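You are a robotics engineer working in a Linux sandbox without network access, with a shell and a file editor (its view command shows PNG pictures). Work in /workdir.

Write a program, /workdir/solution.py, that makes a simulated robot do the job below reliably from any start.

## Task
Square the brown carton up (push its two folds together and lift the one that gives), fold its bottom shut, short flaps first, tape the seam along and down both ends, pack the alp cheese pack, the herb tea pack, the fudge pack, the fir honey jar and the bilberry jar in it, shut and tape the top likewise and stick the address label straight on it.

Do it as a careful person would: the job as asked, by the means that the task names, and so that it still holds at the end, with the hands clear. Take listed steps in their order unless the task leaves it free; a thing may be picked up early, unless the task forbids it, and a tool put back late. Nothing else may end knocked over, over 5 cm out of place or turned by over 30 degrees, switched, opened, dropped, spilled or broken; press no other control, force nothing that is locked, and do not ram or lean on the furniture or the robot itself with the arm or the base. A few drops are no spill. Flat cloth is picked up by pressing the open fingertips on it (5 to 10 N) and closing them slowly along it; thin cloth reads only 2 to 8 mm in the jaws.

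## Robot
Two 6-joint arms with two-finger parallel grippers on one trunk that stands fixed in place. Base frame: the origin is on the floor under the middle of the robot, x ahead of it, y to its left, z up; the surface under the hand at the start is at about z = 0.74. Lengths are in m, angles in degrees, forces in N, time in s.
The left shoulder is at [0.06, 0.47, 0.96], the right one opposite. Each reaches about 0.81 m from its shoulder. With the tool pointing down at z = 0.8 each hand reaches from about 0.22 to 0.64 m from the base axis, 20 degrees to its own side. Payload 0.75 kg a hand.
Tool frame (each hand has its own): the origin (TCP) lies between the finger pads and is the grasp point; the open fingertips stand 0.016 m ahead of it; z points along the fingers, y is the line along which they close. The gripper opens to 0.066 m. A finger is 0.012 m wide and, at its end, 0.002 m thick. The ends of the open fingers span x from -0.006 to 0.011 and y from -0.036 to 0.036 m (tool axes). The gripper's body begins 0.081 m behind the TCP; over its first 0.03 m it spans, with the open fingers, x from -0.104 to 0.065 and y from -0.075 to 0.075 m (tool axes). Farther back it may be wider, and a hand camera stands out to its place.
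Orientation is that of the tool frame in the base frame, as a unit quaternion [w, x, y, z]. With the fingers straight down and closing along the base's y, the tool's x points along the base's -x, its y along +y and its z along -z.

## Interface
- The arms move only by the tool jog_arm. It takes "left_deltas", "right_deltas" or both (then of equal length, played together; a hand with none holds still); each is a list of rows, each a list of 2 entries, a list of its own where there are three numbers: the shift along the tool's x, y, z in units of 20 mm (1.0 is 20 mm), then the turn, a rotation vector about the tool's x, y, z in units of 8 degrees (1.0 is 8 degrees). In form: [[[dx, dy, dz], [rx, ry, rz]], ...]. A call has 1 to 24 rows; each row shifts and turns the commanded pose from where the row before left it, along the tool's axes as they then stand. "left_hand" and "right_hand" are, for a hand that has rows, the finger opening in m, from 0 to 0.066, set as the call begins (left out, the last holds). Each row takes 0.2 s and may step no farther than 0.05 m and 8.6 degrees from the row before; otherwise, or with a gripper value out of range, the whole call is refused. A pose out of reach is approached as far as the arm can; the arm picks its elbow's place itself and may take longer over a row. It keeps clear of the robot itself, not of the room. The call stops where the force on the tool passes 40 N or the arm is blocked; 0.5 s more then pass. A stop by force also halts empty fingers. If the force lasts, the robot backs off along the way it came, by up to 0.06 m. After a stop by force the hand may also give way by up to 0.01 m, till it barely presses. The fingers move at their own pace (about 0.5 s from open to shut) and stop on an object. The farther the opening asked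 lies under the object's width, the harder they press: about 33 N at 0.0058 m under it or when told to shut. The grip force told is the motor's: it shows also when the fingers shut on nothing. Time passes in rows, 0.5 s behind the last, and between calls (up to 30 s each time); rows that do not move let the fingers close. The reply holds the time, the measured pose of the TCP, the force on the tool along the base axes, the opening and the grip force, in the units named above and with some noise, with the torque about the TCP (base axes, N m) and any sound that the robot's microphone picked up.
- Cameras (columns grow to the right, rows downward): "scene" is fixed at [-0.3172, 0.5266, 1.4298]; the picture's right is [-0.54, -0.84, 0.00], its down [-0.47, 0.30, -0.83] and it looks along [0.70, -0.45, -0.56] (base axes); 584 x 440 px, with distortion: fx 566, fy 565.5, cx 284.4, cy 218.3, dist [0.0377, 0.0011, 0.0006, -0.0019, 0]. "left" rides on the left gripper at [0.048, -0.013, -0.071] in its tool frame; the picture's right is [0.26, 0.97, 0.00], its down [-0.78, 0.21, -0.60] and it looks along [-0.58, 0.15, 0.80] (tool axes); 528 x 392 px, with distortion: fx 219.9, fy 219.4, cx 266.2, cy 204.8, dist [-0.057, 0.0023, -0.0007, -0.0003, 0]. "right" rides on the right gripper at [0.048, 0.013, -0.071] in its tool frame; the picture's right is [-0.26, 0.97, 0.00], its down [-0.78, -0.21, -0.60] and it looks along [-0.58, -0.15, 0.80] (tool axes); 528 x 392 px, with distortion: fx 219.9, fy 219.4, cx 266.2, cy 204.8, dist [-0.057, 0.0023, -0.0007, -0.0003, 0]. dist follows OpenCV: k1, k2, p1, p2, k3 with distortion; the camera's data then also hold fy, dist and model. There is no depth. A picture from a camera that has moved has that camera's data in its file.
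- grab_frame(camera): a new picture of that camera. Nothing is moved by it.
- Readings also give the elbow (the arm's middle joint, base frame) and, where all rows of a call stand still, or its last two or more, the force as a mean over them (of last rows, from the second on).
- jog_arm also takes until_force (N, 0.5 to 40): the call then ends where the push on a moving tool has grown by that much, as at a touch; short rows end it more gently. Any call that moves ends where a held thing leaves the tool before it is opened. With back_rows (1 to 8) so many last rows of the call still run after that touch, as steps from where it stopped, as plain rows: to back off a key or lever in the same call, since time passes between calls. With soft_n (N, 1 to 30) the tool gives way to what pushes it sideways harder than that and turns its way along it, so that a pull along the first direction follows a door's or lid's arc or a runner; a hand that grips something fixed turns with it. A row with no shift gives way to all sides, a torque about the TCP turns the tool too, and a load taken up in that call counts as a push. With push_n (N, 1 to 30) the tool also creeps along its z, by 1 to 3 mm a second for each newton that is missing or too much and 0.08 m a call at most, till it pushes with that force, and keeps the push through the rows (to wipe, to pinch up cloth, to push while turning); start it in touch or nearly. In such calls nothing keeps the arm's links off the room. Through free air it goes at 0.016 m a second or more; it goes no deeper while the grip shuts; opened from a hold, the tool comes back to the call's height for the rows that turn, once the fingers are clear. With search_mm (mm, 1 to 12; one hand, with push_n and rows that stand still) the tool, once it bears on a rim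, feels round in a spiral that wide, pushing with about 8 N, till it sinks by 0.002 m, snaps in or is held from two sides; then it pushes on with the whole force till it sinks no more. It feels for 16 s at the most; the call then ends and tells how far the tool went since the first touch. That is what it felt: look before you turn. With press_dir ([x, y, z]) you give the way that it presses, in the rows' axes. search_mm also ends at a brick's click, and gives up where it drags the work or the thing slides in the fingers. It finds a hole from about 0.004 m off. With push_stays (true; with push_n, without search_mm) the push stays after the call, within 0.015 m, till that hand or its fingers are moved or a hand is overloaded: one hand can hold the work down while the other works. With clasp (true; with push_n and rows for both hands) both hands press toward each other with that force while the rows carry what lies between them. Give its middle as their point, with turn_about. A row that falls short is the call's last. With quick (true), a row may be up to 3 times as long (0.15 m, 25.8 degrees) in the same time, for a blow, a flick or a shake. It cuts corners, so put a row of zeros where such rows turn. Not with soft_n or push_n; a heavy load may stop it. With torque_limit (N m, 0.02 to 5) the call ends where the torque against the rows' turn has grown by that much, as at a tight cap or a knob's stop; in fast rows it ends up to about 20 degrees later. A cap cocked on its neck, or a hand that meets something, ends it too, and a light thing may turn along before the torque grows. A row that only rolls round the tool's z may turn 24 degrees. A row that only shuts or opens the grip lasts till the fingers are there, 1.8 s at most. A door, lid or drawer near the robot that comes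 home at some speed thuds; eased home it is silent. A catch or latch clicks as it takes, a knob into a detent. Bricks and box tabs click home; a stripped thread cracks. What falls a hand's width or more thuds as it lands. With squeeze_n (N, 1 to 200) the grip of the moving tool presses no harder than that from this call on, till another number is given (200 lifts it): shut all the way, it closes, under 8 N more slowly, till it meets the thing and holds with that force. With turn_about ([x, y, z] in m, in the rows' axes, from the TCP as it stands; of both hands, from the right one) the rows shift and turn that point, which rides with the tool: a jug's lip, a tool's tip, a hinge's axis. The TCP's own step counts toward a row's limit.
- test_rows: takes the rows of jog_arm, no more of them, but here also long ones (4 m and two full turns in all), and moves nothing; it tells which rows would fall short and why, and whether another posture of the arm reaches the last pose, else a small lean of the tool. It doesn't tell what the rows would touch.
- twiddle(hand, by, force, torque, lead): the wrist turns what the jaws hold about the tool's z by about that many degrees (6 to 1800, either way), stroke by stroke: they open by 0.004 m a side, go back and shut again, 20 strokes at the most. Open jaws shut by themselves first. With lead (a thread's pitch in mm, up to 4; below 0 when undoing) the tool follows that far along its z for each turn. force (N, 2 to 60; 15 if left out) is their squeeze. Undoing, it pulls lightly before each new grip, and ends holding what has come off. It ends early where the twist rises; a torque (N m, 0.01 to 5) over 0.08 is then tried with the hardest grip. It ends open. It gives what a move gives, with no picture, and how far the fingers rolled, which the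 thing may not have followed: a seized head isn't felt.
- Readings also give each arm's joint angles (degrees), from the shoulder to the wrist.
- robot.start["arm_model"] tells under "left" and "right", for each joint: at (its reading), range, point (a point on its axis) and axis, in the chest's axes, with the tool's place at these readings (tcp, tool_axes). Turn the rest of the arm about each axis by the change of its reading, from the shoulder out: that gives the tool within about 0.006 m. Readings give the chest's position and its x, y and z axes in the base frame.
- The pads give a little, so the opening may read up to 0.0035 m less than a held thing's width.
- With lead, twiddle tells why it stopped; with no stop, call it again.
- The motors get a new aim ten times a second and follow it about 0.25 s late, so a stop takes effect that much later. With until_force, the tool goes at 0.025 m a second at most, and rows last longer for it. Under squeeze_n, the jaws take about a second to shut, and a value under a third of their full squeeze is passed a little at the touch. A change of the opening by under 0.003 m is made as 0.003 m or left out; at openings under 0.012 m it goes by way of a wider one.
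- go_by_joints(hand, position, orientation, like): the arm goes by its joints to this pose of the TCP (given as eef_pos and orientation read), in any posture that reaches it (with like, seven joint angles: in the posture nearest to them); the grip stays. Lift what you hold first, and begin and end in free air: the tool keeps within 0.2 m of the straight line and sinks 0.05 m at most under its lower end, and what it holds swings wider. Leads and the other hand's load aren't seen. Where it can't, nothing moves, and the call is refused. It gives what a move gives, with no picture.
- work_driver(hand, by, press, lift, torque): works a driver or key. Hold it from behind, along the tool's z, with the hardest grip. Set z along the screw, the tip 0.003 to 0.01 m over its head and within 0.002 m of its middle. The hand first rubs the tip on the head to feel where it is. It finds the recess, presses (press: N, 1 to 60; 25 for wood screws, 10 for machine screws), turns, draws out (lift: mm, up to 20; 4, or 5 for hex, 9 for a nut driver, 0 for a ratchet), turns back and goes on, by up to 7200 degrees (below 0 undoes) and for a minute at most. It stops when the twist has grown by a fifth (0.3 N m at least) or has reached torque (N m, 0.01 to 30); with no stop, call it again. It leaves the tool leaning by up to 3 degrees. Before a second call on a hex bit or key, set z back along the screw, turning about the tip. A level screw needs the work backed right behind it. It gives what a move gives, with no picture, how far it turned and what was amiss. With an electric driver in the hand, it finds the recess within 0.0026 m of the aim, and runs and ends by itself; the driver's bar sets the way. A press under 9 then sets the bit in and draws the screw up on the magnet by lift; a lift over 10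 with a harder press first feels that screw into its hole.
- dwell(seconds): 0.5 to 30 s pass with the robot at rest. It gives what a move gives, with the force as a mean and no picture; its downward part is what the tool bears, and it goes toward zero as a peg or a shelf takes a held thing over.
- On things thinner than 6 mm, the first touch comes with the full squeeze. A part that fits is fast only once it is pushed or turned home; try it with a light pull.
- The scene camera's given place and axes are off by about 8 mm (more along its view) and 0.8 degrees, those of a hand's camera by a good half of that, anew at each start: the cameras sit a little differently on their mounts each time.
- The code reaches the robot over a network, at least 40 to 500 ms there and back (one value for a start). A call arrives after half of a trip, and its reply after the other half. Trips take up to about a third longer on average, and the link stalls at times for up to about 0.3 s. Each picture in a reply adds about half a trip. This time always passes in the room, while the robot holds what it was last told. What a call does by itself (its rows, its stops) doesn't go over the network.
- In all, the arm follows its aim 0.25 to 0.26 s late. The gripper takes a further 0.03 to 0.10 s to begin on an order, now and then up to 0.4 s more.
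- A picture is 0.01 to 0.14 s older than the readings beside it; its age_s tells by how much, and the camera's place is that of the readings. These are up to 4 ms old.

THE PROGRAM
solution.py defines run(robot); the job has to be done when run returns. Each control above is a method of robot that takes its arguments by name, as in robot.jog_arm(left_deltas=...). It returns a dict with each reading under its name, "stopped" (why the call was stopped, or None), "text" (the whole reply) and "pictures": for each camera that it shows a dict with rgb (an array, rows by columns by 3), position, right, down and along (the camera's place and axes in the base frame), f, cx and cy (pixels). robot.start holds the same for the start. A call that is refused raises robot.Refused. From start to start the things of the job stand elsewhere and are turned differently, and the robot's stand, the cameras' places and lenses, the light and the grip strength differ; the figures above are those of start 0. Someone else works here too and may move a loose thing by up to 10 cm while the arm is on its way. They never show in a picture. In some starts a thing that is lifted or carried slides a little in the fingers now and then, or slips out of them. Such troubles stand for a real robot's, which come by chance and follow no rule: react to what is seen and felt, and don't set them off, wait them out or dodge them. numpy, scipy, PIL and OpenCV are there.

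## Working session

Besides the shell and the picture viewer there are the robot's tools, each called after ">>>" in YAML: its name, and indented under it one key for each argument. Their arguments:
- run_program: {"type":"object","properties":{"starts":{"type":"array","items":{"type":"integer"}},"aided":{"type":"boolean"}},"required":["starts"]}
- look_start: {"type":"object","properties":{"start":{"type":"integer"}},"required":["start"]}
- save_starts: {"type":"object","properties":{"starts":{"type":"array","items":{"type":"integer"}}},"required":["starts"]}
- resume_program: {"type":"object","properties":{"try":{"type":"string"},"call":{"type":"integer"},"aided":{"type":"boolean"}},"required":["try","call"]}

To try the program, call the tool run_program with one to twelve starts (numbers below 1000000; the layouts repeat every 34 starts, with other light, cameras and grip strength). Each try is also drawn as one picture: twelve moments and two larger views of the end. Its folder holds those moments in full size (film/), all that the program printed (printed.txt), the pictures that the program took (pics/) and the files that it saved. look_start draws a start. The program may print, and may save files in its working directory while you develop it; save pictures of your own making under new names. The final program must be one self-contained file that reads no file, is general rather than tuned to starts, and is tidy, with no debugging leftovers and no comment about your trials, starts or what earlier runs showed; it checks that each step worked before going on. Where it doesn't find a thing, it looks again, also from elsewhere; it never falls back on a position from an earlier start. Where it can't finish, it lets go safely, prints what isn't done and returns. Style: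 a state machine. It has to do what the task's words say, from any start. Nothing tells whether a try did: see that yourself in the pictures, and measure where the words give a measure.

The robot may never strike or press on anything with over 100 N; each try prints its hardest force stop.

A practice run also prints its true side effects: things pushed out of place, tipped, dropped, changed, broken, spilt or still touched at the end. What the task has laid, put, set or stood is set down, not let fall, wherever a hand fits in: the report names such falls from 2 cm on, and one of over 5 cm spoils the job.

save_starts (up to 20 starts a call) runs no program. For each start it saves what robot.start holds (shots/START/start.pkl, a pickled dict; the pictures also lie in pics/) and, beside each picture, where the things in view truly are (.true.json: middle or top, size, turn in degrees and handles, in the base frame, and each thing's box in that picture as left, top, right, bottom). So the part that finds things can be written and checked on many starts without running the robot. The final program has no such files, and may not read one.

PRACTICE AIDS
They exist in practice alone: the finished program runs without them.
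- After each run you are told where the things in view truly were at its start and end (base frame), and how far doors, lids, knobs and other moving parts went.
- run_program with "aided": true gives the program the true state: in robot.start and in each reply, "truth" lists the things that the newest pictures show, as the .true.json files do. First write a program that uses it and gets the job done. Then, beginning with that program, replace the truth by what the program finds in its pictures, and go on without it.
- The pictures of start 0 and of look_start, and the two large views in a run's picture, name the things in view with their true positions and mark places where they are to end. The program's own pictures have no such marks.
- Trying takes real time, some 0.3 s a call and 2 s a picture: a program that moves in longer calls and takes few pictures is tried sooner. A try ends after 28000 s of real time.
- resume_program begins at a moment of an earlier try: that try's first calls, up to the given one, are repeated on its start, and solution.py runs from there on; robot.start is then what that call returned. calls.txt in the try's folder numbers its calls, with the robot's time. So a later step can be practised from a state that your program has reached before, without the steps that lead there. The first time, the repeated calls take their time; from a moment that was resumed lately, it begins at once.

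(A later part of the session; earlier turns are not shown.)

```bash
cd /workdir && ls runs/081_start102 runs/081_start102/film && ls runs/081_start102/pics | wc -l && cat runs/081_start102/printed.txt && cat runs/081_start108/printed.txt && cat tools/off.py
```

```text
runs/081_start102:
calls.txt
film
film.png
pics
printed.txt
solution.py

runs/081_start102/film:
00_0s.png
01_198s.png
02_495s.png
03_662s.png
04_766s.png
05_878s.png
06_901s.png
07_940s.png
08_966s.png
09_991s.png
10_1041s.png
11_1059s.png
474
While trying to take up the goods: the arm stopped: stopped in row 8 (left hand): the held thing left the tool; the commanded pose is now the measured one.
While trying to take up the goods: the fir honey jar has been moved.
While trying to take up the goods: the fir honey jar has been moved.
While trying to take up the goods: the fir honey jar has been moved.
While trying to take up the goods: the fir honey jar is not in the hand.
While trying to take up the goods: the fir honey jar has been moved.
Giving up at the carton's top, with 3 of 5 goods packed. Not done: take up the goods, and all that follows it.
While trying to check the tape: there is not enough tape on the near end.
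While trying to check the tape: there is not enough tape on the near end.
While trying to check the tape: there is not enough tape on the near end.
While trying to check the tape: there is not enough tape on the near end.
Giving up at the carton's top, with 5 of 5 goods packed. Not done: check the tape, and all that follows it.
"""offline access to a run's pictures"""
import sys,glob,json,pickle,time,os
exec(''.join(open(f).read() for f in sorted(glob.glob('/workdir/src/p[0-9]_*.py'))))
np.set_printoptions(precision=3,suppress=True,linewidth=220)
def rawpic(f):
    d=json.load(open(f[:-4]+'.json')); d['rgb']=cv2.imread(f)[...,::-1].copy(); return d
class Rig:
    def __init__(s,run):
        s.dir=f'/workdir/runs/{run}'; s.shots=pickle.load(open(s.dir+'/shots.pkl','rb'))
        files=sorted((f for f in glob.glob(s.dir+'/pics/*.png') if not os.path.basename(f).startswith('000_')),key=lambda f:int(os.path.basename(f).split('_')[0]))
        s.files=files[len(files)-len(s.shots):]
        s.arms=[Arm('left'),Arm('right')]; s.cams=[Camera('left',s.arms[0]),Camera('right',s.arms[1]),Camera('scene')]
        s.truth={t['name']:t for e in s.shots for t in e['truth'] or []}
    def view(s,k):
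        e=s.shots[k]
        for a,q,l in zip(s.arms,e['read'],e['load']): a.read=q; a.load=l
        v=View([c for c in s.cams if c.name==e['cam']][0],rawpic(s.files[k]),s.arms,e['gap']); v.truth={t['name']:t for t in e['truth'] or []}; v.n=e['n']; return v
def flat_true(T):
    c=T['brown carton']; a=c['yaw']+90; return np.r_[(vec(*c['centre'])-0.085*heading(a+90))[:2],a]
def draw(v,shapes,colour=None,col=(255,0,255)):
    im=v.rgb[...,::-1].copy()
    if colour: im=(im*(0.35+0.65*v.likeness(colour)[...,None])).astype(np.uint8)
    im[(v.open==0)&(np.indices(v.open.shape).sum(0)%4==0)]=(160,60,0)
    for sh in shapes:
        f,p,w=rim_marks(sh,0.006); loc=placed(np.linalg.inv(v.frame()),sh); P=np.einsum('nk,nkj->nj',p,loc[f]); u=v.pixels(P)
        ok=(P[:,2]>0.02)&(first_hit(loc,v.rays(u))>P[:,2]-0.006)
        for x,y in u[ok]:
            if 0<=x<im.shape[1]-1 and 0<=y<im.shape[0]-1: cv2.circle(im,(int(round(x*8)),int(round(y*8))),7,col,-1,cv2.LINE_AA,3)
    return im
def sheet(ims,cols,scale=0.6,name='/workdir/tmp/m.png'):
    w,h=int(528*scale),int(392*scale); ims=[cv2.resize(i,(w,h),interpolation=cv2.INTER_AREA) for i in ims]; ims+=[ims[0]*0]*(-len(ims)%cols)
    cv2.imwrite(name,np.vstack([np.hstack(ims[i:i+cols]) for i in range(0,len(ims),cols)]))
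def survey(st):
    cal=pickle.load(open('/workdir/tmp/cal.pkl','rb'))[st]; r=Rig(f'044_start{st}')
    for a,o in zip(r.arms,cal[0]): a.offsets=o
    for c,(k,t) in zip(r.cams,cal[1]): c.correction,c.table_colour=k,t
    r.V=[r.view(k) for k in range(len(r.shots))]; r.flat=cal[2]; r.fix=on_table(*cal[2])@np.linalg.inv(on_table(*flat_true(r.truth))); return r
def crop(v,shapes,centre,size=0.2,out=380,colour=None):
    loc=within(v.frame(),centre); u=v.pixels(loc); k=out/(2*size*v.focus[0]/np.linalg.norm(loc)); M=np.array([[k,0,out/2-k*u[0]],[0,k,out/2-k*u[1]]])
    im=v.rgb[...,::-1]
    if colour: im=(im*(0.35+0.65*v.likeness(colour)[...,None])).astype(np.uint8)
    im=cv2.warpAffine(np.ascontiguousarray(im),M,(out,out),flags=cv2.INTER_CUBIC)
    for sh in shapes:
        f,p,w=rim_marks(sh,size/35); L=placed(np.linalg.inv(v.frame()),sh); P=np.einsum('nk,nkj->nj',p,L[f]); q=v.pixels(P)
        ok=(P[:,2]>0.02)&(first_hit(L,v.rays(q))>P[:,2]-0.004)
        for x,y in np.clip(q[ok]*k+M[:,2],-99,9999): cv2.circle(im,(int(x*8),int(y*8)),7,(255,255,0),-1,cv2.LINE_AA,3)
    return im
def tiles(ims,cols,name='/workdir/tmp/m.png'):
    ims=list(ims)+[ims[0]*0]*(-len(ims)%cols); cv2.imwrite(name,np.vstack([np.hstack(ims[i:i+cols]) for i in range(0,len(ims),cols)]))
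def nearest(V,p,n):
    def cost(v):
        loc=within(v.frame(),p); return np.linalg.norm(loc)/v.focus[0]*220+9*(v.sample(v.open,v.pixels(loc)[None])[0]<.9 or loc[2]<0)+0.2*np.linalg.norm(loc[:2])/np.linalg.norm(loc)
    return sorted(V,key=cost)[:n]
import types
def fake(st,cls):
    sys.path.insert(0,'/workdir/tools'); import layouts as LY
    L=pickle.load(open('/workdir/tmp/lay.pkl','rb'))[st]; T={**L['T'],**LY.layout(st)}; c=cls(types.SimpleNamespace(start=pickle.load(open(f'/workdir/shots/{st}/start.pkl','rb'))))
    o,_,_,a=LY.carton(T); c.flat=np.r_[o,a]; c.loose=[]; c.missing=[]
    for g in c.goods+[c.gun,c.label]:
        t=T.get(g.name if g is not c.gun else 'red tape gun')
        if not t: c.missing.append(g.name); continue
        F=on_table(*t['centre'][:2],t['yaw']+90*(g is c.label))
        if g is c.gun: F=F@pose((0.141,-0.051,0))
        g.place=np.r_[F[:2,3],wrap(azimuth(F[:3,0]))]; c.loose.append(g)
    foot=T['leaflet']['centre'][0]-0.115 if 'leaflet' in T else 0.66
    c.edge=foot-0.42; c.fixed=[Block.spanning((0,-0.36,-0.1),(0.2,0.36,0.31),pose((foot-0.01,0,TABLE),spin(Y,22)))]
    if L['leaflet'] is not None: c.edge=L['edge']; c.fixed[0].frame=L['leaflet']
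    M=pickle.load(open('/workdir/tmp/lay2.pkl','rb'))[st]
    if L['leaflet'] is None:
        if 'leaflet' not in T:
            foot=max(M['leaflet'][0,3]-0.12,max(g.place[0] for g in c.goods)+0.07,c.flat[0]+0.24); c.fixed=[Block.spanning((0,-0.36,-0.1),(0.2,0.36,0.31),pose((foot-0.01,0,TABLE),spin(Y,22)))]
        c.edge=M['edge']
    if c.gun.place is None and M['gun'] is not None: c.gun.place=M['gun']; c.loose.append(c.gun)
    if c.gun.place is None: c.gun.place=c.flat+(0.18,-0.34,0); c.gun.place[2]=0; c.loose.append(c.gun)
    c.gun_home=None
    for a in c.arms: a.aim=RESTING.copy()
    return c
class _Load(pickle.Unpickler):
    def persistent_load(s,name): return None if name=='tap' else globals()[name]
def snap(run,n): return _Load(open(f'/workdir/runs/{run}/snap_{n}.pkl','rb')).load()
def say(*a): print(' '.join(' '.join(map(str,a)).split()).replace('[ ','[').replace('. ',' ').replace('.]',']'))
def rig(run):
    r=Rig(run); ex=pickle.load(open(r.dir+'/extra.pkl','rb'))
    for a,o in zip(r.arms,ex['offsets']): a.offsets=o
    for c,(k,t) in zip(r.cams,ex['cams']): c.correction,c.table_colour=k,t
    r.fits=ex['fits']; r.upto=lambda n,k=3:[r.view(i) for i in [i for i,e in enumerate(r.shots) if e['n']<=n][-k:]]; return r
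```

View /workdir/runs/081_start108/film.png

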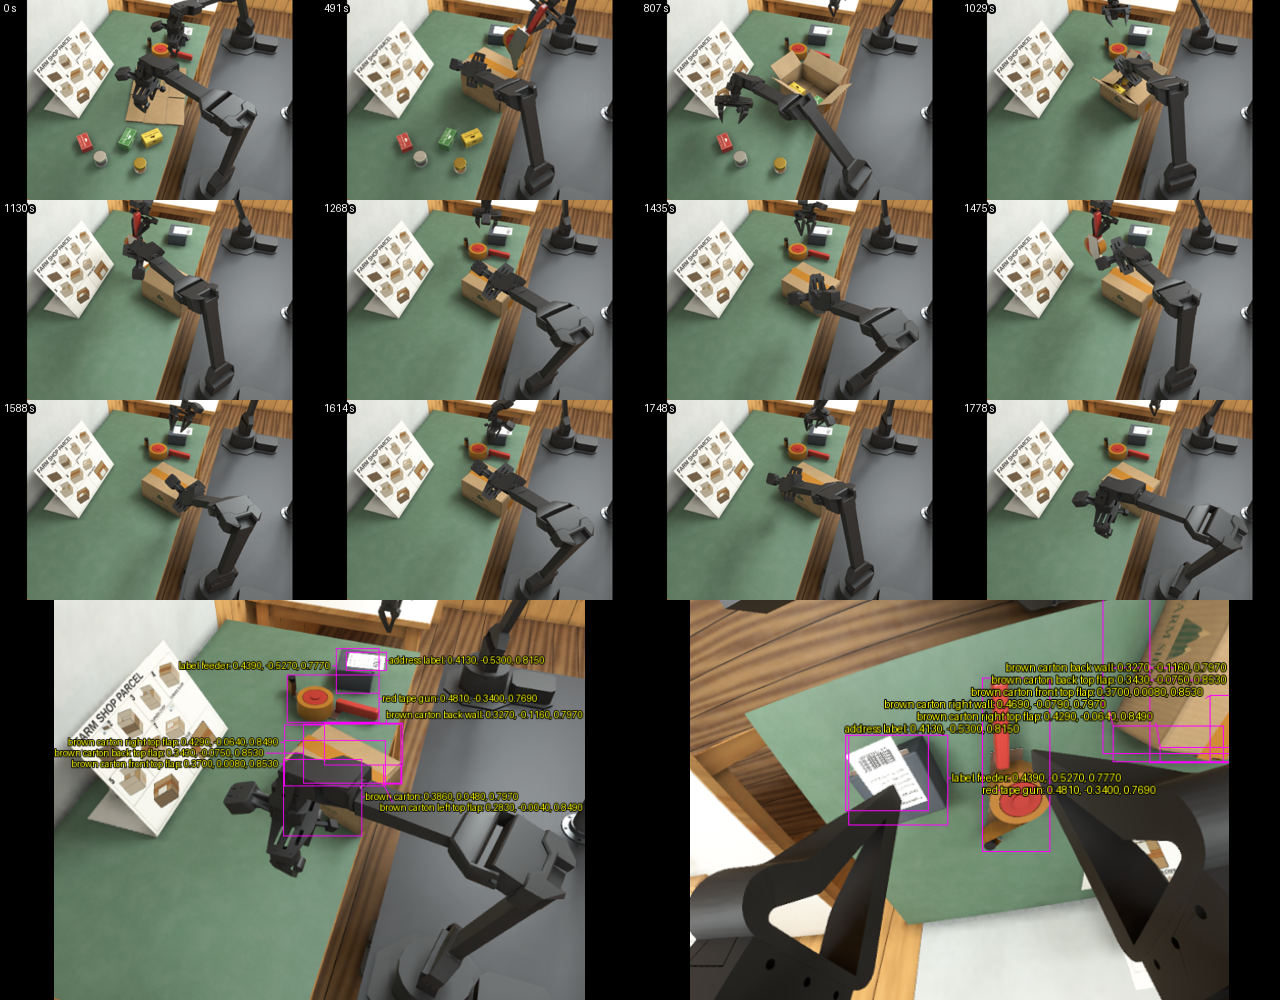

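```bash
cd /workdir && cat src/p6_shut.py
```

```text
# ---------------------------------------------------------------- shutting and taping

FLAP_OPTIONS = list(itertools.product((0, -0.025, 0.025), (-0.1, 0.1, 0.35, 0.65), (-0.25, 0, 0.25, 0.5, 0.8), range(0, 360, 45)))
SHORT_DOWN = 85             # from this angle on a short flap lets the long ones pass over it
SHORT_LOW = 62              # from this one on it can be held down for them
LONG_OVER = 35              # from this angle on a long flap keeps the short ones down
LONG_DOWN = 45              # from this angle on the open hand comes down on both long flaps
SPRUNG = 52                 # where the long flaps spring back to
TOP_SWERVE = 0.008          # how far the roller is thrown aside as the push turns from the end to the top
SHUT = vec(89, SPRUNG, 89, SPRUNG), np.full(4, 90.0)        # the flaps before and after they are taped
TAPE_COURSE = {"far end": (np.linspace(vec(-END, 0, TOP - 0.016), vec(-END, 0, TOP - 0.036), 4), -X),
               "seam": (np.linspace(vec(-0.108, 0, TOP), vec(0.108, 0, TOP), 19), Z),
               "near end": (np.linspace(vec(END, 0, TOP - 0.016), vec(END, 0, TOP - 0.036), 4), X)}


def fingertip_on(point, normal, axes):
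    """The pose in which the shut fingertips just touch a board whose middle plane passes through a point."""
    return at_tip(point + (BOARD / 2 + np.abs(normal @ axes[:, :2]) @ (0.006, 0.002)) * normal, axes)


def long_stages(first, last):
    return [(angle, np.interp(angle, (-40, 0), (0.075, 0.055))) for angle in np.linspace(first - 4, last, 10)]


def push_side(stages):
    """1 where a flap is pushed from outside, -1 where it is pushed from inside."""
    return 1 if stages[-1][0] >= stages[0][0] else -1


def flap_dislike(along, out, aside, roll):
    return 4 * abs(along) + 0.5 * np.hypot(out, aside) + 0.3 * (roll % 90 > 0)


def wedge(across, aside, roll):
    """The open hand in the carton's frame, one fingertip on the far short flap, the other finger's back on the near one."""
    axes = axes_from(-Z - 0.58 * X + aside * Y, X - 0.58 * Z)
    return at_tip(vec(-0.051, across, HINGES[0] - 0.005) + OPEN / 2 * axes[:, 1], axes @ spin(Z, roll))


def gun_turns():
    """The poses in which the tape gun is turned before it is tilted. Tipped past upright, it would swing in the jaws."""
    return [pose((0.42, -0.33, 1.06), gun_grip((0, 0, yaw))[:3, :3]) for yaw in (-60, -118)]


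def stripe_contrast(view, frame, points, normal):
    """How much the hue differs from that on either side, at points on a face of the carton. NaN where they don't show."""
    across = vec(-0.042, -0.011, 0.011, 0.042) + vec(-0.008, 0, 0.008)[:, None]
    spots = carry(frame, points[:, None, None] + across[..., None] * Y)
    pixels, tones = view.pixels(within(view.frame(), spots)), view.tones()
    hues = np.stack([view.sample(tones[..., k], pixels) for k in (0, 1)], -1)
    facing = unit(view.frame()[:3, 3] - spots[:, 1, 1]) @ frame[:3, :3] @ normal > 0.3
    contrast = np.linalg.norm(hues[:, :, 1:3] - hues[:, :, ::3].mean(2, keepdims=True), axis=-1).min(2).max(1)
    return np.where(facing & (view.sample(view.open, pixels) > 0.9).all((1, 2)), contrast, np.nan)


class Shut(SetUp):
    """The steps that fold the flaps at the carton's upper end and tape them down."""

    swerve = 0.0            # how far beside the seam the roller is aimed, so that it runs on it

    def ways_to_push(self, arm, flap, stages):
        """The ranked ways for a hand to push a flap through stages: its angles, each with the radius that is pushed."""
        def way(*option):
            start, *hands = self.finger_way(arm, flap, stages, *option)
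            return [shifted(start, 0.04 * Z), *hands, shifted(hands[4], 0.05 * Z)]

        others = [block for k, block in enumerate(self.carton.panel_blocks[:8]) if k % 4 != flap]
        return self.ranked(arm, way, FLAP_OPTIONS, self.blocks(carton=False) + others, flap_dislike, gap=0)

    def push_flaps(self, pushes, force, hold, chosen=None):
        """Pushes two facing flaps at once, so that the pushes cancel, and holds them while their creases set.

        pushes holds the flap and its stages for each hand.
        """
        body = self.body

        def away(arm, stage):
            flap, stages = pushes[arm]
            return push_side(stages) * self.carton.normal(flap, stages[stage][0])

        chosen = chosen or self.choose_pair(*(self.ways_to_push(arm, *pushes[arm]) for arm in self.arms), (0, 0),
                                            lambda left, right: 25 * abs(left[0] - right[0]))
        ways = {arm: self.finger_way(arm, *pushes[arm], *option) for arm, option in chosen.items()}
        self.approach({arm: way.pop(0) for arm, way in ways.items()}, dict.fromkeys(ways, 0), dict.fromkeys(ways, 0.04 * Z),
                      self.confirm_carton)
        try:
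            body.move({arm: way[:-2] for arm, way in ways.items()}, step=0.01, rest=0)
            body.move({arm: way[-2:] for arm, way in ways.items()}, step=0.01, rest=hold,
                      push={arm: -force * away(arm, -1) for arm in ways})
        except Trouble:
            reached = min(np.linalg.norm((way - arm.where)[:, :3, 3], axis=1).argmin() for arm, way in ways.items())
            body.move({arm: way[reached::-1] for arm, way in ways.items()}, step=0.008, push=dict.fromkeys(ways, 0 * Z))
            raise
        say('held', true_box(), [((a.where - a.target)[:3, 3] * 1000).round() for a in self.arms])
        body.move({arm: way[-2:3:-1] for arm, way in ways.items()}, step=0.015, rest=0, push=dict.fromkeys(ways, 0 * Z))
        body.move({arm: shifted(arm.target, 0.05 * Z + 0.01 * away(arm, 4)) for arm in ways})

    def finger_way(self, arm, flap, stages, along, out, aside, roll):
        """The shut hand clear of a flap's edge, then behind the flap at each stage. It leans outward and toward its shoulder."""
        carton, side = self.carton, push_side(stages)
        outward, crease = carton.outward(flap), carton.outward(flap + 1)
        crease = crease * np.sign(crease @ (arm.shoulder - carton.frame[:3, 3]))

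        def axes(angle):
            lean = out * np.interp(angle, (90, 140), (1, 0.6)) * outward + aside * np.interp(angle, (20, 95), (1, flap % 2)) * crease
            return axes_from(-Z - lean, carton.outward(roll / 90))

        hands = [fingertip_on(carton.on_flap(flap, angle, radius, along), side * carton.normal(flap, angle), axes(angle))
                 for angle, radius in stages]
        first = stages[0][0]
        return [shifted(hands[0], 0.015 * side * carton.normal(flap, first) + 0.022 * max(-side * sin(first), 0) * outward), *hands]

    def push_short_flaps(self, deepest):
        stages = [(angle, np.interp(angle, (-20, 10, 90, 115), (0.075, 0.06, 0.06, 0.042)))
                  for angle in np.linspace(min(self.carton.upper[::2]) - 6, deepest, 10)]
        self.push_flaps({self.left: (0, stages), self.right: (2, stages)}, 2, 22)
        self.carton.upper[::2], self.carton.shear = 0.56 * deepest, 90
        self.measure_flaps(0, 2)

    def fold_short_flaps(self):
        """Folds them in far past level, since they spring back by two fifths. The goods limit that at the top."""
        self.measure_flaps(0, 2)
        for deepest, enough in ((137, SHORT_LOW), (141, SHORT_LOW)) if self.upright else ((155, 90), (158, 100), (158, SHORT_DOWN)):
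            if min(self.carton.upper[::2]) < enough:
                self.push_short_flaps(deepest)
        if min(self.carton.upper[::2]) < SHORT_LOW:
            raise Trouble("the short flaps don't stay down")

    def tuck(self):
        """Holds both short flaps down with the open left hand while the right one brings a long flap over them."""
        body, left, right = self.body, self.left, self.right
        frame, stages = self.carton.frame, long_stages(self.carton.upper[1], 84)

        def way(*option):
            return [shifted(frame @ wedge(*option), up * Z) for up in [0.07] + [0] * (len(stages) + 1)]

        blocks = self.blocks(carton=False) + [replace(self.carton, upper=self.carton.upper - 15).panel_blocks[k] for k in (0, 3, 7)]
        blocks += [replace(self.carton, upper=np.full(4, angle)).panel_blocks[5] for angle in (30, 50, 70)]
        wedges = self.ranked(left, way, itertools.product((-0.033, -0.024), (-0.1, 0.05, 0.2, 0.35), ROLLS), blocks, gap=OPEN)
        chosen = self.choose_pair(wedges, self.ways_to_push(right, 1, stages), (OPEN, 0))
        self.approach({left: way(*chosen[left])[1]}, {left: OPEN}, {left: 0.07 * Z}, self.confirm_carton, 0.008)
        body.stay(left, rows=2, push={left: -3 * Z})
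        self.carton.upper[::2] = 95
        self.push_flaps({right: (1, stages)}, 2, 10, {right: chosen[right]})
        body.move({left: shifted(left.target, 0.08 * Z)}, step=0.012, push={left: 0 * Z})
        self.carton.upper[:3] = 87, 48, 87
        self.measure_flaps(1, 3)
        if self.carton.upper[1] < LONG_OVER:
            raise Trouble("the long flap does not stay over the short ones", then="fold_short_flaps")

    def push_long_flaps(self):
        """Folds both at once. Where one is ahead, the empty carton would give way, so that hand only backs its wall."""
        least, flaps = min(self.carton.upper[1::2]), {self.left: 3, self.right: 1}
        folded = [flap for flap in (1, 3) if self.upright or self.carton.upper[flap] < least + 12]
        self.push_flaps({arm: (flap, long_stages(least, 91) if flap in folded else [(0, -0.012)] * 10)
                         for arm, flap in flaps.items()}, 7 if len(folded) == 2 else 2, 12)
        self.carton.upper[folded] = SPRUNG

    def fold_long_flaps(self):
        self.measure_flaps(1, 3)
        if max(self.carton.upper[1::2]) < LONG_OVER:
            if self.upright:
                self.tuck()
            elif self.attempt:
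                self.push_short_flaps(158)
        for _ in range(3):
            if min(self.carton.upper[1::2]) < LONG_DOWN:
                self.push_long_flaps()
                self.measure_flaps(1, 3)
            if max(self.carton.upper[1::2]) < LONG_OVER:
                break
        if min(self.carton.upper[1::2]) < LONG_DOWN:
            raise Trouble("the long flaps don't stay down")
        self.carton.upper[::2] = 89

    def hold_gun(self, held):
        """Notes how the tape gun sits in the right hand, or that it has left it."""
        self.held = held
        self.right.hold(*() if held is None else (held, GUN_BALLS, GUN_WEIGHT, 96))
        self.right.push_point = FINGERTIP * Z if held is None else carry(held, ROLLER)

    def lose_gun(self):
        """Notes that the tape gun has slipped out of the hand, to be sought below it."""
        frame = self.right.where @ self.held
        self.gun.place = vec(*frame[:2, 3], azimuth(frame[:3, 0]))
        self.gun_slipped = True
        self.loose.append(self.gun)
        self.hold_gun(None)

    def gun_arc(self):
        """The hand's way up from the lying tape gun, round its nose while that still rests on the table."""
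        arc = [shifted(gun_grip(self.gun.place), ahead * heading(self.gun.place[2]) + up * Z)
               for ahead, up in ((0, 0), (0.003, 0.03), (0.02, 0.09), (0.05, 0.15), (0.05, 0.25))]
        return arc[:2] + [self.right.drawn_in(hand) for hand in arc[2:]]

    def fetch_gun(self):
        """Lifts the tape gun in a light grip, so that it swings nose down, and then grips it hard."""
        if self.held is None:
            self.find_gun()
            if not self.in_reach(self.gun):
                self.shift_gun(self.gun_place())
            self.take_gun(180)
            self.loose.remove(self.gun)
            self.hold_gun(gun_in_hand())
            self.body.move({self.right: self.gun_arc()[1:-1]}, step=0.015, rest=0, squeeze_n=14)
        self.body.move({self.right: self.gun_arc()[-1]}, step=0.015, rest=5)
        self.body.move({self.right: gun_turns()}, step=0.02, rest=0, squeeze_n=200)

    def return_gun(self):
        if self.held is None:
            return
        if self.upright:
            foot = footprints([self.carton.frame])
            homes = [(cost + crowding(foot, gun_room(gun))[0], gun.place) for gun, cost in self.homes() if self.in_reach(gun)]
            self.gun.place = min(homes + [(1.5, self.gun.place)], key=lambda home: home[0])[1]
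        right, arc = self.right, self.gun_arc()
        self.travel({right: gun_turns()[-1]})
        self.body.move({right: [gun_turns()[0], arc[-1]]}, step=0.02, rest=0)
        self.body.move({right: arc[-2::-1]}, step=0.01, rest=3)
        self.hold_gun(None)
        self.loose.append(self.gun)
        self.leave_gun()

    def check_tape(self):
        """Looks at the seam and at both ends. Tape that is missing or broken is laid afresh."""
        views = self.inspect(0.02, (1, 6, 1, 6), SHUT)
        frame = self.carton.frame
        for arm, flap in (self.left, 0), (self.right, 2):
            outward = self.carton.outward(flap)
            views += self.look(frame[:3, 3] + END * outward + 0.035 * Z, 0.21,
                               {arm: azimuth(outward) - vec(48, 35, 20, 0)}, elevations=(28, 38))[:1]
        for name, (points, normal) in TAPE_COURSE.items():
            contrast = np.fmax.reduce([stripe_contrast(view, frame, points, normal) for view in views])
            say(name, (contrast * 100).round())
            if np.mean(contrast < 0.06) > 0.1:
                raise Trouble(f"there is not enough tape on the {name}", then="place_for_taping")
        return "peel_label" if self.upright else None

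    def roller(self, along, up, tilt):
        """The right hand's pose for a stage of the roller."""
        aside = self.swerve - wrist_flex(tilt)
        return self.carton.frame @ shifted(roller_at(along, up, tilt), aside * Y) @ np.linalg.inv(self.held)

    def sight_gun(self):
        """Sees the tape gun and the carton together, so that the roller comes down right on the seam."""
        point, seam = carry(self.carton.frame, (-0.14, 0, 0.08)), azimuth(self.carton.frame[:3, 0])
        views = self.look(point, 0.3, {self.left: seam - vec(90, 75, 60)}, elevations=(40, 50, 60))
        views += self.look(point, 0.3, {self.left: seam - vec(20, 0, -15)}, elevations=(40, 50, 60))[:1]
        self.find_carton(views, 0.006, 3, 1, (1, 4, 1, 4), SHUT if self.attempt else ())

        def held(values):
            return nudge(values[3:]) @ gun_in_hand(values[0], (values[1], 0, values[2]))

        fits = [fit(views, lambda values: placed(self.right.where @ held(values), GUN), "anything",
                    np.r_[GUN_DROOP + more, np.zeros(8)], (6, 0.012, 0.006, 0.002, 0.002, 0.002, 1, 1, 1), 0.03,
                    hiders=self.hiders(self.gun), creases=True) for more in (0, -9, 9, 18)]
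        result = max(fits, key=lambda found: found.support)
        say('gun', result.values, round(result.support, 2), result.marks, true_gun(self))
        if result.support < 0.5:
            raise Trouble("the tape gun does not show in the hand", then="return_gun" if self.attempt else None)
        self.hold_gun(held(result.values))

    def sweep(self, stages):
        """The balls that the right arm fills as the roller goes through some stages."""
        centres, radii = self.right.balls(self.right.joints([self.roller(*stage) for stage in stages])[0])
        return centres.reshape(1, -1, 3), np.tile(radii, len(stages))

    def press_down(self, hands, gap, force, other):
        """The left hand comes down on the carton's top in the easiest of some poses, given in the carton's frame."""
        left, frame = self.left, self.carton.frame
        goal = frame @ self.choose(left, lambda hand: [shifted(frame @ hand, 0.06 * Z), frame @ hand], zip(hands),
                                   self.blocks(carton=False), gap=gap, other=other)[0]
        self.approach({left: shifted(goal, 0.008 * Z)}, {left: gap}, {left: 0.06 * Z}, step=0.01)
        self.body.move({left: shifted(goal, 0.003 * Z)}, rows=4, rest=2, push={left: -force * Z})

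    def lift_left(self):
        left = self.left
        self.body.move({left: shifted(left.where, 0.02 * Z) @ pose(-0.04 * Z)}, step=0.01, push={left: 0 * Z})

    def roll(self, stages, force, step=0.006, rest=1):
        """Leads the roller through stages (along, up, tilt), pushing along and up with the two forces given.

        Tells how far along and up it has got.
        """
        right, axes = self.right, self.carton.frame[:3, :3]
        self.body.move({right: [self.roller(*stage) for stage in stages]}, step=step, turn=3, rest=rest,
                       push={right: axes @ (force[0], 0, force[1])})
        along, aside, up = within(self.carton.frame, carry(right.where, right.push_point))
        self.swerve = np.clip(self.swerve - 0.5 * (aside + wrist_flex(stages[-1][2])), -0.015, 0.015)
        say(np.round(stages[-1], 3), self.body.reply.get('heard') or '', self.snap('scene') and true_gun(self))
        return along, up - TOP

    def round_edge(self, stages, force, passed):
        """Moves the pressed roller on by small steps till it rolls round an edge. Tells whether that was felt."""
        return any(passed(*self.roll([stage], force, rest=0)) for stage in stages)

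    def tape(self):
        """Holds the long flaps down and draws the tape up the far end, along the seam and down the near end."""
        if self.held is None:
            return "fetch_gun"
        self.swerve = 0.0
        self.travel({self.right: self.roller(-WALL - 0.04, -0.02, 0)})
        self.sight_gun()
        if self.taping_costs([self.carton.frame])[0] > 1.2:
            raise Trouble("the carton has got out of the tape gun's reach", then="return_gun")
        self.press_down([at_tip(vec(0.08, 0, TOP), axes_from(-Z - lean * X, Y) @ spin(Z, roll))
                         for lean in (0.55, 0.4) for roll in ROLLS], OPEN, 8, self.sweep([(-0.045, ROLLER_RADIUS, 8)]))
        try:
            self.lay_tape()
        except Trouble:
            self.tear_off()
            raise
        self.lift_left()

    def tear_off(self):
        """Takes the tape gun up and away while the left hand still holds the carton, which cuts the tape."""
        right = self.right
        outward = unit((carry(right.where, right.push_point) - self.carton.frame[:3, 3]) * (1, 1, 0))
        self.body.move({right: [right.drawn_in(shifted(right.where, 0.015 * outward + up * Z)) for up in (0.015, 0.07, 0.13)]},
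                       step=0.012, push={right: 0 * Z})

    def lay_tape(self):
        body, right, wall, top = self.body, self.right, WALL, ROLLER_RADIUS
        self.roll([(-wall - 0.012, -LEG - 0.004, -3)], (0, 0), 0.012)
        body.trim(right, tolerance=0.003)
        self.roll([(-wall, -LEG + 0.012, -3)], (6, 0), 0.003, 2)
        pressed, _ = self.roll([(-wall, -0.008, 0)], (6, 0))
        if not self.round_edge([(-wall + 1.5 * max(up - 0.008, 0), up, 0) for up in np.arange(-0.002, 0.03, 0.0025)], (6, 0),
                               lambda along, _: along > pressed + 0.01):
            raise Trouble("the roller does not get round the carton's edge")
        self.carton.upper[:] = 90
        self.swerve -= TOP_SWERVE
        self.roll([(-0.075, top, 6)], (0, -8), 0.012)
        self.roll([(-0.04, top, 8)], (0, -8))
        self.lift_left()
        self.press_down([at_tip(vec(0, -0.066, TOP), leaning(lean, toward) @ spin(Z, roll))
                         for lean, toward in ((42, -65), (48, -75)) for roll in ROLLS], 0, 5,
                        self.sweep([(-0.04, top, 8), (0.02, top, 20), (0.07, top, 32)]))
        for along, tilt in (0.02, 20), (0.07, 34):
            self.roll([(along, top, tilt)], (0, -8))
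        _, level = self.roll([(0.115, top, 54)], (0, -8))
        self.round_edge([(along, top, 58) for along in np.arange(0.12, 0.156, 0.004)], (0, -7.5), lambda _, up: up < level - 0.008)
        for up in -0.012, -0.025, -0.04, -LEG:
            self.roll([(wall, up, 63)], (-5, 0), 0.005)
        self.roll([(wall + 0.012, -LEG, 63)], (0, 0), 0.004, 0)
        self.roll([(wall + 0.03, -0.04, 52), (wall + 0.04, -0.01, 40)], (0, 0), 0.008)
        self.roll([(wall + 0.035, 0.02, 32), (wall + 0.02, 0.05, 25), (wall - 0.01, 0.08, 20)], (0, 0), 0.012)
```

```bash
cd /workdir && ls runs/081_start108/pics/*.png | xargs -n1 basename | sort -n | tail -75 | tr '\n' ' '; echo; tail -5 runs/081_start108/calls.txt | cut -c1-300; grep -c . runs/081_start108/calls.txt; cat runs/081_start108/pics/$(ls runs/081_start108/pics | grep json | sort -n | tail -1)
```

```text
598_scene.png 600_left.png 601_scene.png 648_right.png 649_scene.png 651_left.png 652_right.png 653_scene.png 655_left.png 656_scene.png 658_right.png 659_scene.png 665_left.png 666_right.png 667_scene.png 669_right.png 670_scene.png 672_left.png 673_right.png 674_scene.png 682_left.png 683_scene.png 685_left.png 686_scene.png 734_right.png 735_scene.png 737_left.png 738_right.png 739_scene.png 741_left.png 742_scene.png 744_right.png 745_scene.png 751_left.png 752_right.png 753_scene.png 755_right.png 756_scene.png 758_left.png 759_right.png 760_scene.png 768_left.png 769_scene.png 771_left.png 772_scene.png 819_right.png 820_scene.png 822_left.png 823_right.png 824_scene.png 826_left.png 827_scene.png 829_right.png 830_scene.png 836_left.png 837_right.png 838_scene.png 840_right.png 841_scene.png 843_left.png 844_right.png 845_scene.png 854_left.png 855_scene.png 857_left.png 858_scene.png 903_right.png 904_scene.png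 906_left.png 907_right.png 908_scene.png 910_left.png 911_scene.png 913_right.png 914_scene.png 
881 1766.5 s jog_arm
882 1767.7 s jog_arm
883 1768.8 s jog_arm
884 1774.5 s jog_arm
885 1777.7 s jog_arm
885
{"position": [0.1448, 0.9097, 1.7779], "right": [-0.9508, -0.3098, 0.0], "down": [-0.2311, 0.7093, -0.6659], "along": [0.2063, -0.6332, -0.746], "f": 597.6, "cx": 284.4, "cy": 218.3, "fy": 597.1, "dist": [0.0377, 0.0011, 0.0006, -0.0019, 0], "model": "radial", "age_s": 0.069}
```

```bash
cd /workdir && cat src/p7_pack.py
```

```text
# ---------------------------------------------------------------- turning over and packing

CLASP = 13
TURNING = vec(0.37, -0.03, 0.97)
FLOOR = -HINGES[0] + BOARD / 2
# Where the goods go: along and across the seam, their turn, and tilts of the hand that are easy there.
# They stand staggered, which leaves room for the fingers.
SLOTS = {"alp cheese pack": (-0.068, -0.026, 0, (-30, -18, 18, 30)), "herb tea pack": (0.07, -0.031, 90, (-24, -12, 0, 12)),
         "fudge pack": (0.008, 0.037, 90, (-18, -6, 6)), "fir honey jar": (-0.062, 0.044, 0, (-30, -18, 18)),
         "bilberry jar": (0.07, 0.05, 0, (-30, -12, 12))}
TILTS = range(-36, 37, 6)
SPLAYED = -46               # where the top flaps rest once they are bent outward
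PACKING = Carton(on_table(*TOP_PLACE) @ pose(SITTING * Z), upper=np.full(4, float(SPLAYED)))


def clasping(frame, arm, pitch, height, back, swing, roll):
    """The open hand with one of the carton's upright corners between its fingertips."""
    slant = (52 if arm.name == "left" else 45) + swing
    outward, across = heading(-slant), heading(90 - slant)
    point = vec(END, -SIDE, height) + (back - OPEN / 2 * sin(2 * slant)) * outward + OPEN / 2 * cos(2 * slant) * across
    axes = spin(across, pitch) @ axes_from(-outward, -across) @ spin(Z, roll)
    return frame @ pose(axes=spin(Z, 90 + 90 * arm.mirror)) @ at_tip(point, axes)


def diagonal(frame):
    """The direction from the corner that the right hand clasps to that of the left."""
    return frame[:3, :3] @ unit(vec(END, -SIDE, 0))


def gripping(thing, turn, tilt, lean=0):
    """The hand across a thing, in that thing's frame. It tilts along the thing and leans across it."""
    return pose((thing.high[2] - 0.011) * Z, spin(Z, turn) @ spin(Y, tilt) @ spin(X, lean) @ DOWN) @ pose(-0.009 * Z)


def taking(thing, place, *grip):
    """The hand over a thing at a place on the table, and round it."""
    return [shifted(on_table(*place) @ gripping(thing, *grip), up * Z) for up in (0.06, 0)]


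def turns_of(thing):
    """The turns that leave a thing's outline as it is."""
    return (0, 180) if len(thing.yaws) > 1 else range(0, 360, 15)


class Pack(Shut):
    """The steps from the taped bottom to the filled carton."""

    turned = None           # the carton as it is to stand once it is turned over
    packed = 0              # how many of the goods are in it
    taken = None            # the thing in the left hand
    slant = 0, 0            # how the hand tilts and leans over it

    def lead_clasped(self, legs, height):
        """Clasps two corners of the carton, leads it along some legs and lets go.

        Each leg is a list of the carton's frames, each with the share of its full slope that a hand has there.
        """
        body, stages = self.body, [stage for leg in legs for stage in leg]

        def hand(arm, stage, pitch, *option, back=0.0):
            return clasping(stage[0], arm, pitch * stage[1], height, back, *option)

        def ranking(arm):
            return self.ranked(arm, lambda *option: [hand(arm, stages[0], *option, back=0.05)]
                               + [hand(arm, stage, *option) for stage in stages] + [hand(arm, stages[-1], *option, back=0.05)],
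                               itertools.product((35, 22, 48), (0, -8, 8), ROLLS),
                               self.blocks(carton=False), lambda pitch, swing, _: abs(pitch - 35) / 50 + abs(swing) / 20, gap=OPEN)

        def hands(leg, back=0.0):
            return {arm: [hand(arm, stage, *option, back=back) for stage in leg] for arm, option in chosen.items()}

        def squeeze(stage, force):
            return {arm: arm.mirror * force * diagonal(stage[0]) for arm in self.arms}

        chosen = self.choose_pair(*map(ranking, self.arms), (OPEN, OPEN), lambda left, right: abs(left[0] - right[0]) / 50)
        starts = {arm: way[0] for arm, way in hands(stages[:1], 0.02).items()}
        self.approach(starts, dict.fromkeys(starts, OPEN), {arm: -0.04 * start[:3, 2] for arm, start in starts.items()},
                      self.confirm_carton)
        body.move(hands(stages[:1]), rows=8, rest=2, push=squeeze(stages[0], CLASP))
        for leg in legs:
            slack = sum((arm.where - arm.target)[:3, 3] @ unit(arm.push) for arm in self.arms)
            say('slack', round(slack, 4), true_box())
            if slack > 0.014:
                raise Trouble("the carton is not between the hands")
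            body.move(hands(leg), step=0.015, turn=5, push=squeeze(leg[-1], CLASP))
        body.move(hands(stages[-1:], 0.005), rows=6, push=squeeze(stages[-1], 0))
        body.move(hands(stages[-1:], 0.05), step=0.015)

    def slide(self, goal):
        """Slides the standing carton to another frame."""
        start = self.carton.frame
        frames = between(shifted(start, 0.004 * Z), shifted(goal, 0.004 * Z), np.linspace(0, 1, 5))
        self.lead_clasped([[(start, -1)] + [(frame, -1) for frame in frames] + [(shifted(goal, -0.003 * Z), -1)]], 0.015)
        self.carton.frame = goal
        self.inspect(0.02, (1, 6, 1, 6))

    def draw(self, goal):
        """Draws the standing carton to another frame by one of its upright flaps."""
        start = self.carton.frame
        turned = pose(start[:3, 3] + 0.3 * (goal - start)[:3, 3], goal[:3, :3])
        self.carry_carton([start, *between(shifted(start, 0.002 * Z), shifted(turned, 0.002 * Z), np.linspace(0, 1, 6)), goal, goal])
        self.carton.frame = goal

    def bring_back(self):
        """After a mishap, brings the carton back if it has been pushed far, and names the state to go on with."""
        if self.attempt < 2:
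            self.inspect(0.03, 8)
            start, goal = self.carton.frame, self.work_place()
            if np.linalg.norm((start - goal)[:2, 3]) > 0.045 or abs(turn_between(start, goal)[2]) > 25:
                (self.draw if abs(self.carton.upper[1]) < 8 else self.slide)(goal)
        return self.task

    def place_for_taping(self):
        """Slides the carton back to its place, should it have got out of the tape gun's reach, or too close to something."""
        self.inspect(0.02, (1, 6, 1, 6), SHUT)
        frames = self.carton.frame, self.work_place()
        now, there = self.taping_costs(frames) + self.standing_costs(frames) + crowding(footprints(frames), gun_room(self.gun))
        say('place costs', round(now, 2), round(there, 2))
        if now > max(0.7, there + 0.3) and self.attempt < 3:
            self.slide(frames[1])

    def tidy_gun(self):
        """Brings the tape gun back to where it belongs if it lies too far off, and first makes room for it."""
        for _ in range(3):
            off = np.linalg.inv(self.gun_home.block.frame) @ self.gun.block.frame
            say('gun off', off[:2, 3], azimuth(off[:3, 0]))
            if np.linalg.norm(off[:2, 3]) < 0.04 and abs(azimuth(off[:3, 0])) < 26:
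                return
            self.find_gun()
            start = self.carton.frame
            shifts = vec(*itertools.product(np.arange(-2, 7) / 100, np.arange(0, 13) / 100, [0]))
            frames = [shifted(start, shift) for shift in shifts]
            outlines, costs = footprints(frames), self.standing_costs(frames) + [effort(shift) for shift in shifts]
            gun, costs = min(((gun, costs + cost + crowding(outlines, gun_room(gun))) for gun, cost in self.homes()),
                             key=lambda home: home[1].min())
            if shifts[costs.argmin()].any():
                self.slide(frames[costs.argmin()])
            self.shift_gun(gun.place)
        raise Trouble("the tape gun does not stay where it is put")

    def turning_place(self):
        """A point on the table round which the carton can turn without meeting anything."""
        points = vec(*itertools.product(np.arange(35, 45) / 100, np.arange(-10, 9) / 100, [TABLE + 0.005]))
        clear = np.min([block.distance(points) for block in self.blocks(carton=False)], 0) - np.hypot(END, SIDE)
        return points[np.argmin(np.linalg.norm(points[:, :2] - (0.37, -0.02), axis=1) + 3 * np.maximum(0.025 - clear, 0)
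                                + 9 * np.maximum(self.edge + 0.08 - points[:, 0], 0)), :2]

    def turn_over(self):
        """Lifts the carton by two opposite corners and turns it about the line between them."""
        self.inspect(0.02, 2)
        start, end = self.carton.frame, vec(*self.turning_place(), TABLE + SITTING)
        middle, yaw = TURNING + (end - TURNING) * (0.6, 0.6, 0), 90 - azimuth(diagonal(start))
        rising = [(pose(start[:3, 3] + (middle - start[:3, 3]) * (k * k, k * k, k), spin(Z, yaw * k * k) @ start[:3, :3]), k / 2 - 1)
                  for k in np.linspace(0, 1, 5)]
        turning = [(pose(middle, spin(Y, angle) @ rising[-1][0][:3, :3]), -cos(angle) / 2) for angle in range(15, 181, 15)]
        axes = turning[-1][0][:3, :3]
        sinking = [(pose(end + (middle - end) * (k * k, k * k, k) - 0.002 * Z, axes), 1 - k / 2) for k in (0.7, 0.4, 0.1, 0)]
        self.turned = Carton(pose(end, axes @ spin(X, 180)), lower=np.full(4, 90.0))
        self.lead_clasped([rising[:2], rising[2:], turning, sinking], -0.02)
        self.carton = self.turned
        self.inspect(0.02)
        self.upright, self.turned = True, None

    def find_turned(self):
        """After a mishap, finds out which way up the carton stands, and names the state to go on with."""
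        centre = self.carton.frame[:2, 3]
        guesses = [("turn_over", Carton(on_table(*centre, yaw) @ pose(STANDING * Z), upper=np.full(4, 90.0))) for yaw in (90, 150)]
        guesses += [("align", self.turned)] if self.turned else []
        state, self.carton = self.likeliest(guesses)
        self.upright = state == "align"
        return state

    def align(self):
        """Brings the open carton to where it is to be packed and taped."""
        for _ in range(3):
            self.inspect(0.02)
            start, goal = self.carton.frame, self.work_place()
            if np.linalg.norm((start - goal)[:2, 3]) < 0.012 and abs(turn_between(start, goal)[2]) < 5:
                return
            self.draw(goal)
        raise Trouble("the carton does not stay where it is put")

    def splay(self):
        """Bends the top flaps outward, out of the hand's way."""
        if self.attempt:
            self.measure_flaps(0, 1, 2, 3)
        for first, flaps in (1, {self.left: 3, self.right: 1}), (0, {self.left: 0, self.right: 2}):
            angles = self.carton.upper[first::2]
            if max(angles) > -30:
                stages = [(angle, 0.068) for angle in np.linspace(max(angles) + 4, -88, 10)]
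                self.push_flaps({arm: (flap, stages) for arm, flap in flaps.items()}, 1, 10)
                self.carton.upper[first::2] = SPLAYED
        self.measure_flaps(0, 1, 2, 3)
        if max(self.carton.upper) > -30:
            raise Trouble("a flap still stands in the way")

    def slot(self, thing, turn=0, skew=0):
        """The frame in which a thing is let go in the carton. It may be skewed, to stand on one edge."""
        along, across, yaw, _ = SLOTS[thing.name]
        rest = pose((along, across, FLOOR + 0.02 + thing.high[1] * abs(sin(skew))), spin(Z, yaw + turn) @ spin(X, skew))
        return self.carton.frame @ rest @ pose(-0.02 * Z)

    def ways_in(self, thing, *slant):
        """The ranked ways to put a thing into its slot. The flaps give way, so they count as splayed farther."""
        def way(turn, skew):
            return [shifted(self.slot(thing, turn, skew) @ gripping(thing, 0, *slant), up * Z) for up in (0.125, 0.05, 0.004)]

        blocks = replace(self.carton, upper=self.carton.upper - 15).panel_blocks[:8]
        blocks += [Block.spanning(other.low, other.high, self.slot(other)) for other in self.goods[:self.packed]]
        return self.ranked(self.left, way, itertools.product(turns_of(thing), (0, -6, 6, -12, 12)), blocks,
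                           lambda _, skew: abs(skew) / 30, gap=2 * thing.high[1] + 0.008, touching=self.taken is thing)

    def taking_cost(self, thing, place):
        """How hard it will be to take a thing from a place, once the open carton stands ready."""
        blocks = self.blocks(thing, carton=False) + [Block(block.frame, block.half + 0.008) for block in PACKING.blocks]
        ways = [taking(thing, place, turn, tilt) for turn in turns_of(thing) for tilt in SLOTS[thing.name][3]]
        return self.rate(self.left, ways, blocks, gap=OPEN, touching=self.taken is thing)[0].min()

    def take(self, thing, slants, dislike):
        """Takes up a thing with the left hand, at the easiest of some slants."""
        body, left = self.body, self.left
        carton = replace(self.carton, upper=self.carton.upper - 15).blocks if self.carton else []
        grip = self.choose(left, lambda *grip: taking(thing, thing.place, *grip),
                           [(turn, *slant) for turn in turns_of(thing) for slant in slants], self.blocks(thing, carton=False) + carton,
                           lambda _, *slant: dislike(*slant), gap=OPEN, touching=False)
        say(thing.name, grip)
        above, goal = taking(thing, thing.place, *grip)
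        self.approach({left: goal}, {left: OPEN}, {left: 0.06 * Z}, lambda: self.confirm_thing(thing), 0.012)
        body.grip(left, 0, squeeze_n=thing.squeeze)
        body.stay(left, rows=3)
        self.slant = grip[1:]
        self.hold_thing(thing)
        self.check_grip()
        body.move({left: shifted(above, 0.02 * Z)}, step=0.012)

    def put_aside(self):
        """Sets the thing in the left hand down on the table, at the nearest free place from which it is easy to take."""
        body, left, thing = self.body, self.left, self.taken
        blocks = self.blocks()
        points = [vec(x, y, TABLE + 0.005) for x in np.arange(max(self.edge + 0.07, 0.28), 0.56, 0.025)
                  for y in np.arange(0.22, 0.53, 0.025)]
        clear = {tuple(point[:2]): room(point, blocks) for point in points}
        points = sorted(clear, key=lambda point: np.linalg.norm(point - left.tip[:2]) + 8 * max(0.11 - clear[point], 0))
        places = [(*point, yaw) for point in points[:40] if clear[point] > 0.06 for yaw in range(0, 360, 30)]
        place = self.choose(left, lambda *place: taking(thing, place, 0, *self.slant), places, blocks,
                            lambda *place: 4 * self.taking_cost(thing, place) + points.index(place[:2]) / 60,
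                            gap=OPEN, touching=True)
        above, goal = taking(thing, place, 0, *self.slant)
        say('aside', thing.name, np.round(place, 2), self.taking_cost(thing, place))
        self.approach({left: shifted(goal, 0.003 * Z)}, {}, {left: 0.06 * Z}, self.check_grip, 0.008)
        self.check_grip()
        body.grip(left, OPEN, squeeze_n=200)
        thing.place = vec(*place)
        self.loose.append(thing)
        self.hold_thing(None)
        body.move({left: above})

    def shift_thing(self, thing):
        self.take(thing, list(itertools.product(range(-42, 43, 6), (0, -8, 8, -16, 16))),
                  lambda tilt, lean: abs(tilt) / 60 + abs(lean) / 20)
        self.put_aside()

    def gather(self):
        """While the table is still flat, moves the goods that would be hard to take once the open carton stands there."""
        if self.taken:
            self.put_aside()
        for thing in self.goods:
            if self.taking_cost(thing, thing.place) > 1.3 and self.attempt < 3:
                self.find_thing(thing, arm=self.left)
                self.shift_thing(thing)

    def pick(self):
        """Takes up the next of the goods at a tilt that also suits its slot. Failing that, it is moved to a better place."""
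        thing = self.goods[self.packed]
        if self.taken:
            return
        self.find_thing(thing, arm=self.left)
        costs = {}
        for tilt in TILTS:
            with suppress(Trouble):
                costs[tilt, 0] = self.ways_in(thing, tilt)[0][0]
        try:
            self.take(thing, costs, lambda tilt, _: costs[tilt, 0] + abs(tilt) / 100)
        except NoWay:
            self.shift_thing(thing)
            raise

    def hold_thing(self, thing):
        """Notes that the left hand holds a thing, or nothing any more."""
        self.taken = thing
        if thing is None:
            return self.left.hold()
        held, reach = np.linalg.inv(gripping(thing, 0, *self.slant)), thing.high[0] - thing.high[1]
        self.left.hold(held, vec(*[(x, 0, thing.high[2] / 2, 0.031) for x in (-reach, 0, reach)]), 1.5, 40)
        self.loose.remove(thing)

    def holds_thing(self):
        return abs(self.body.opening(self.left) - 2 * self.taken.high[1] + 0.001) < 0.005

    def check_grip(self):
        if not self.holds_thing():
            raise Trouble(f"the {self.taken.name} is not in the hand")

    def lose_thing(self):
        """Notes that the thing has slipped out of the hand: into the carton, or else to be sought below it."""
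        self.taken.place[:2] = self.left.tip[:2]
        if self.upright and np.all(np.abs(within(self.carton.frame, self.left.tip)[:2]) < (END - 0.015, SIDE - 0.015)):
            self.packed += 1
        else:
            self.loose.append(self.taken)
        self.hold_thing(None)

    def put(self):
        """Sets the thing in the left hand down in its slot."""
        body, left, thing = self.body, self.left, self.taken
        if thing is None:
            return self.after_packing()
        self.check_grip()
        self.inspect(flaps=3)
        self.travel({self.right: RESTING})
        goal = shifted(self.slot(thing, *self.ways_in(thing, *self.slant)[0][1]) @ gripping(thing, 0, *self.slant), 0.004 * Z)
        self.approach({left: shifted(goal, 0.062 * Z)}, {}, {left: 0.06 * Z}, self.confirm_carton)
        self.check_grip()
        body.trim(left)
        idle = body.force(left)[2]
        body.move({left: goal}, step=0.008, rest=2)
        say('lag', ((left.where - left.target)[:3, 3] * 1000).round(), body.force(left))
        if 1000 * (left.where - left.target)[2, 3] + body.force(left)[2] - idle > 17:
            raise Trouble(f"the {thing.name} does not go down into its slot")
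        self.check_grip()
        body.grip(left, 2 * thing.high[1] + 0.008, squeeze_n=200)
        self.hold_thing(None)
        self.packed += 1
        body.move({left: [shifted(goal, 0.11 * Z), left.drawn_in(shifted(goal, 0.15 * Z))]}, step=0.015)
        say('put', thing.name, true_thing(self, thing))
        return self.after_packing()

    def after_packing(self):
        return "pick" if self.packed < len(self.goods) else "fold_short_flaps"
```

```bash
cd /workdir && cat > tmp/tl.py <<'E'
import sys,cv2,numpy as np,glob
run=sys.argv[1]; cols=int(sys.argv[2]); sc=float(sys.argv[3]); ims=[]
for n in sys.argv[4:]:
    f=glob.glob(f'/workdir/runs/{run}/pics/{int(n):03d}_*.png')[0]
    im=cv2.resize(cv2.imread(f),(int(528*sc),int(392*sc)),interpolation=cv2.INTER_AREA); cv2.putText(im,n,(4,16),0,0.55,(0,255,255),2); ims.append(im)
ims+=[ims[0]*0]*(-len(ims)%cols)
cv2.imwrite('/workdir/tmp/m.png',np.vstack([np.hstack(ims[i:i+cols]) for i in range(0,len(ims),cols)]))
E
python3 tmp/tl.py 081_start108 3 0.85 655 658 744 829 910 913
```

```text
(no output)
```

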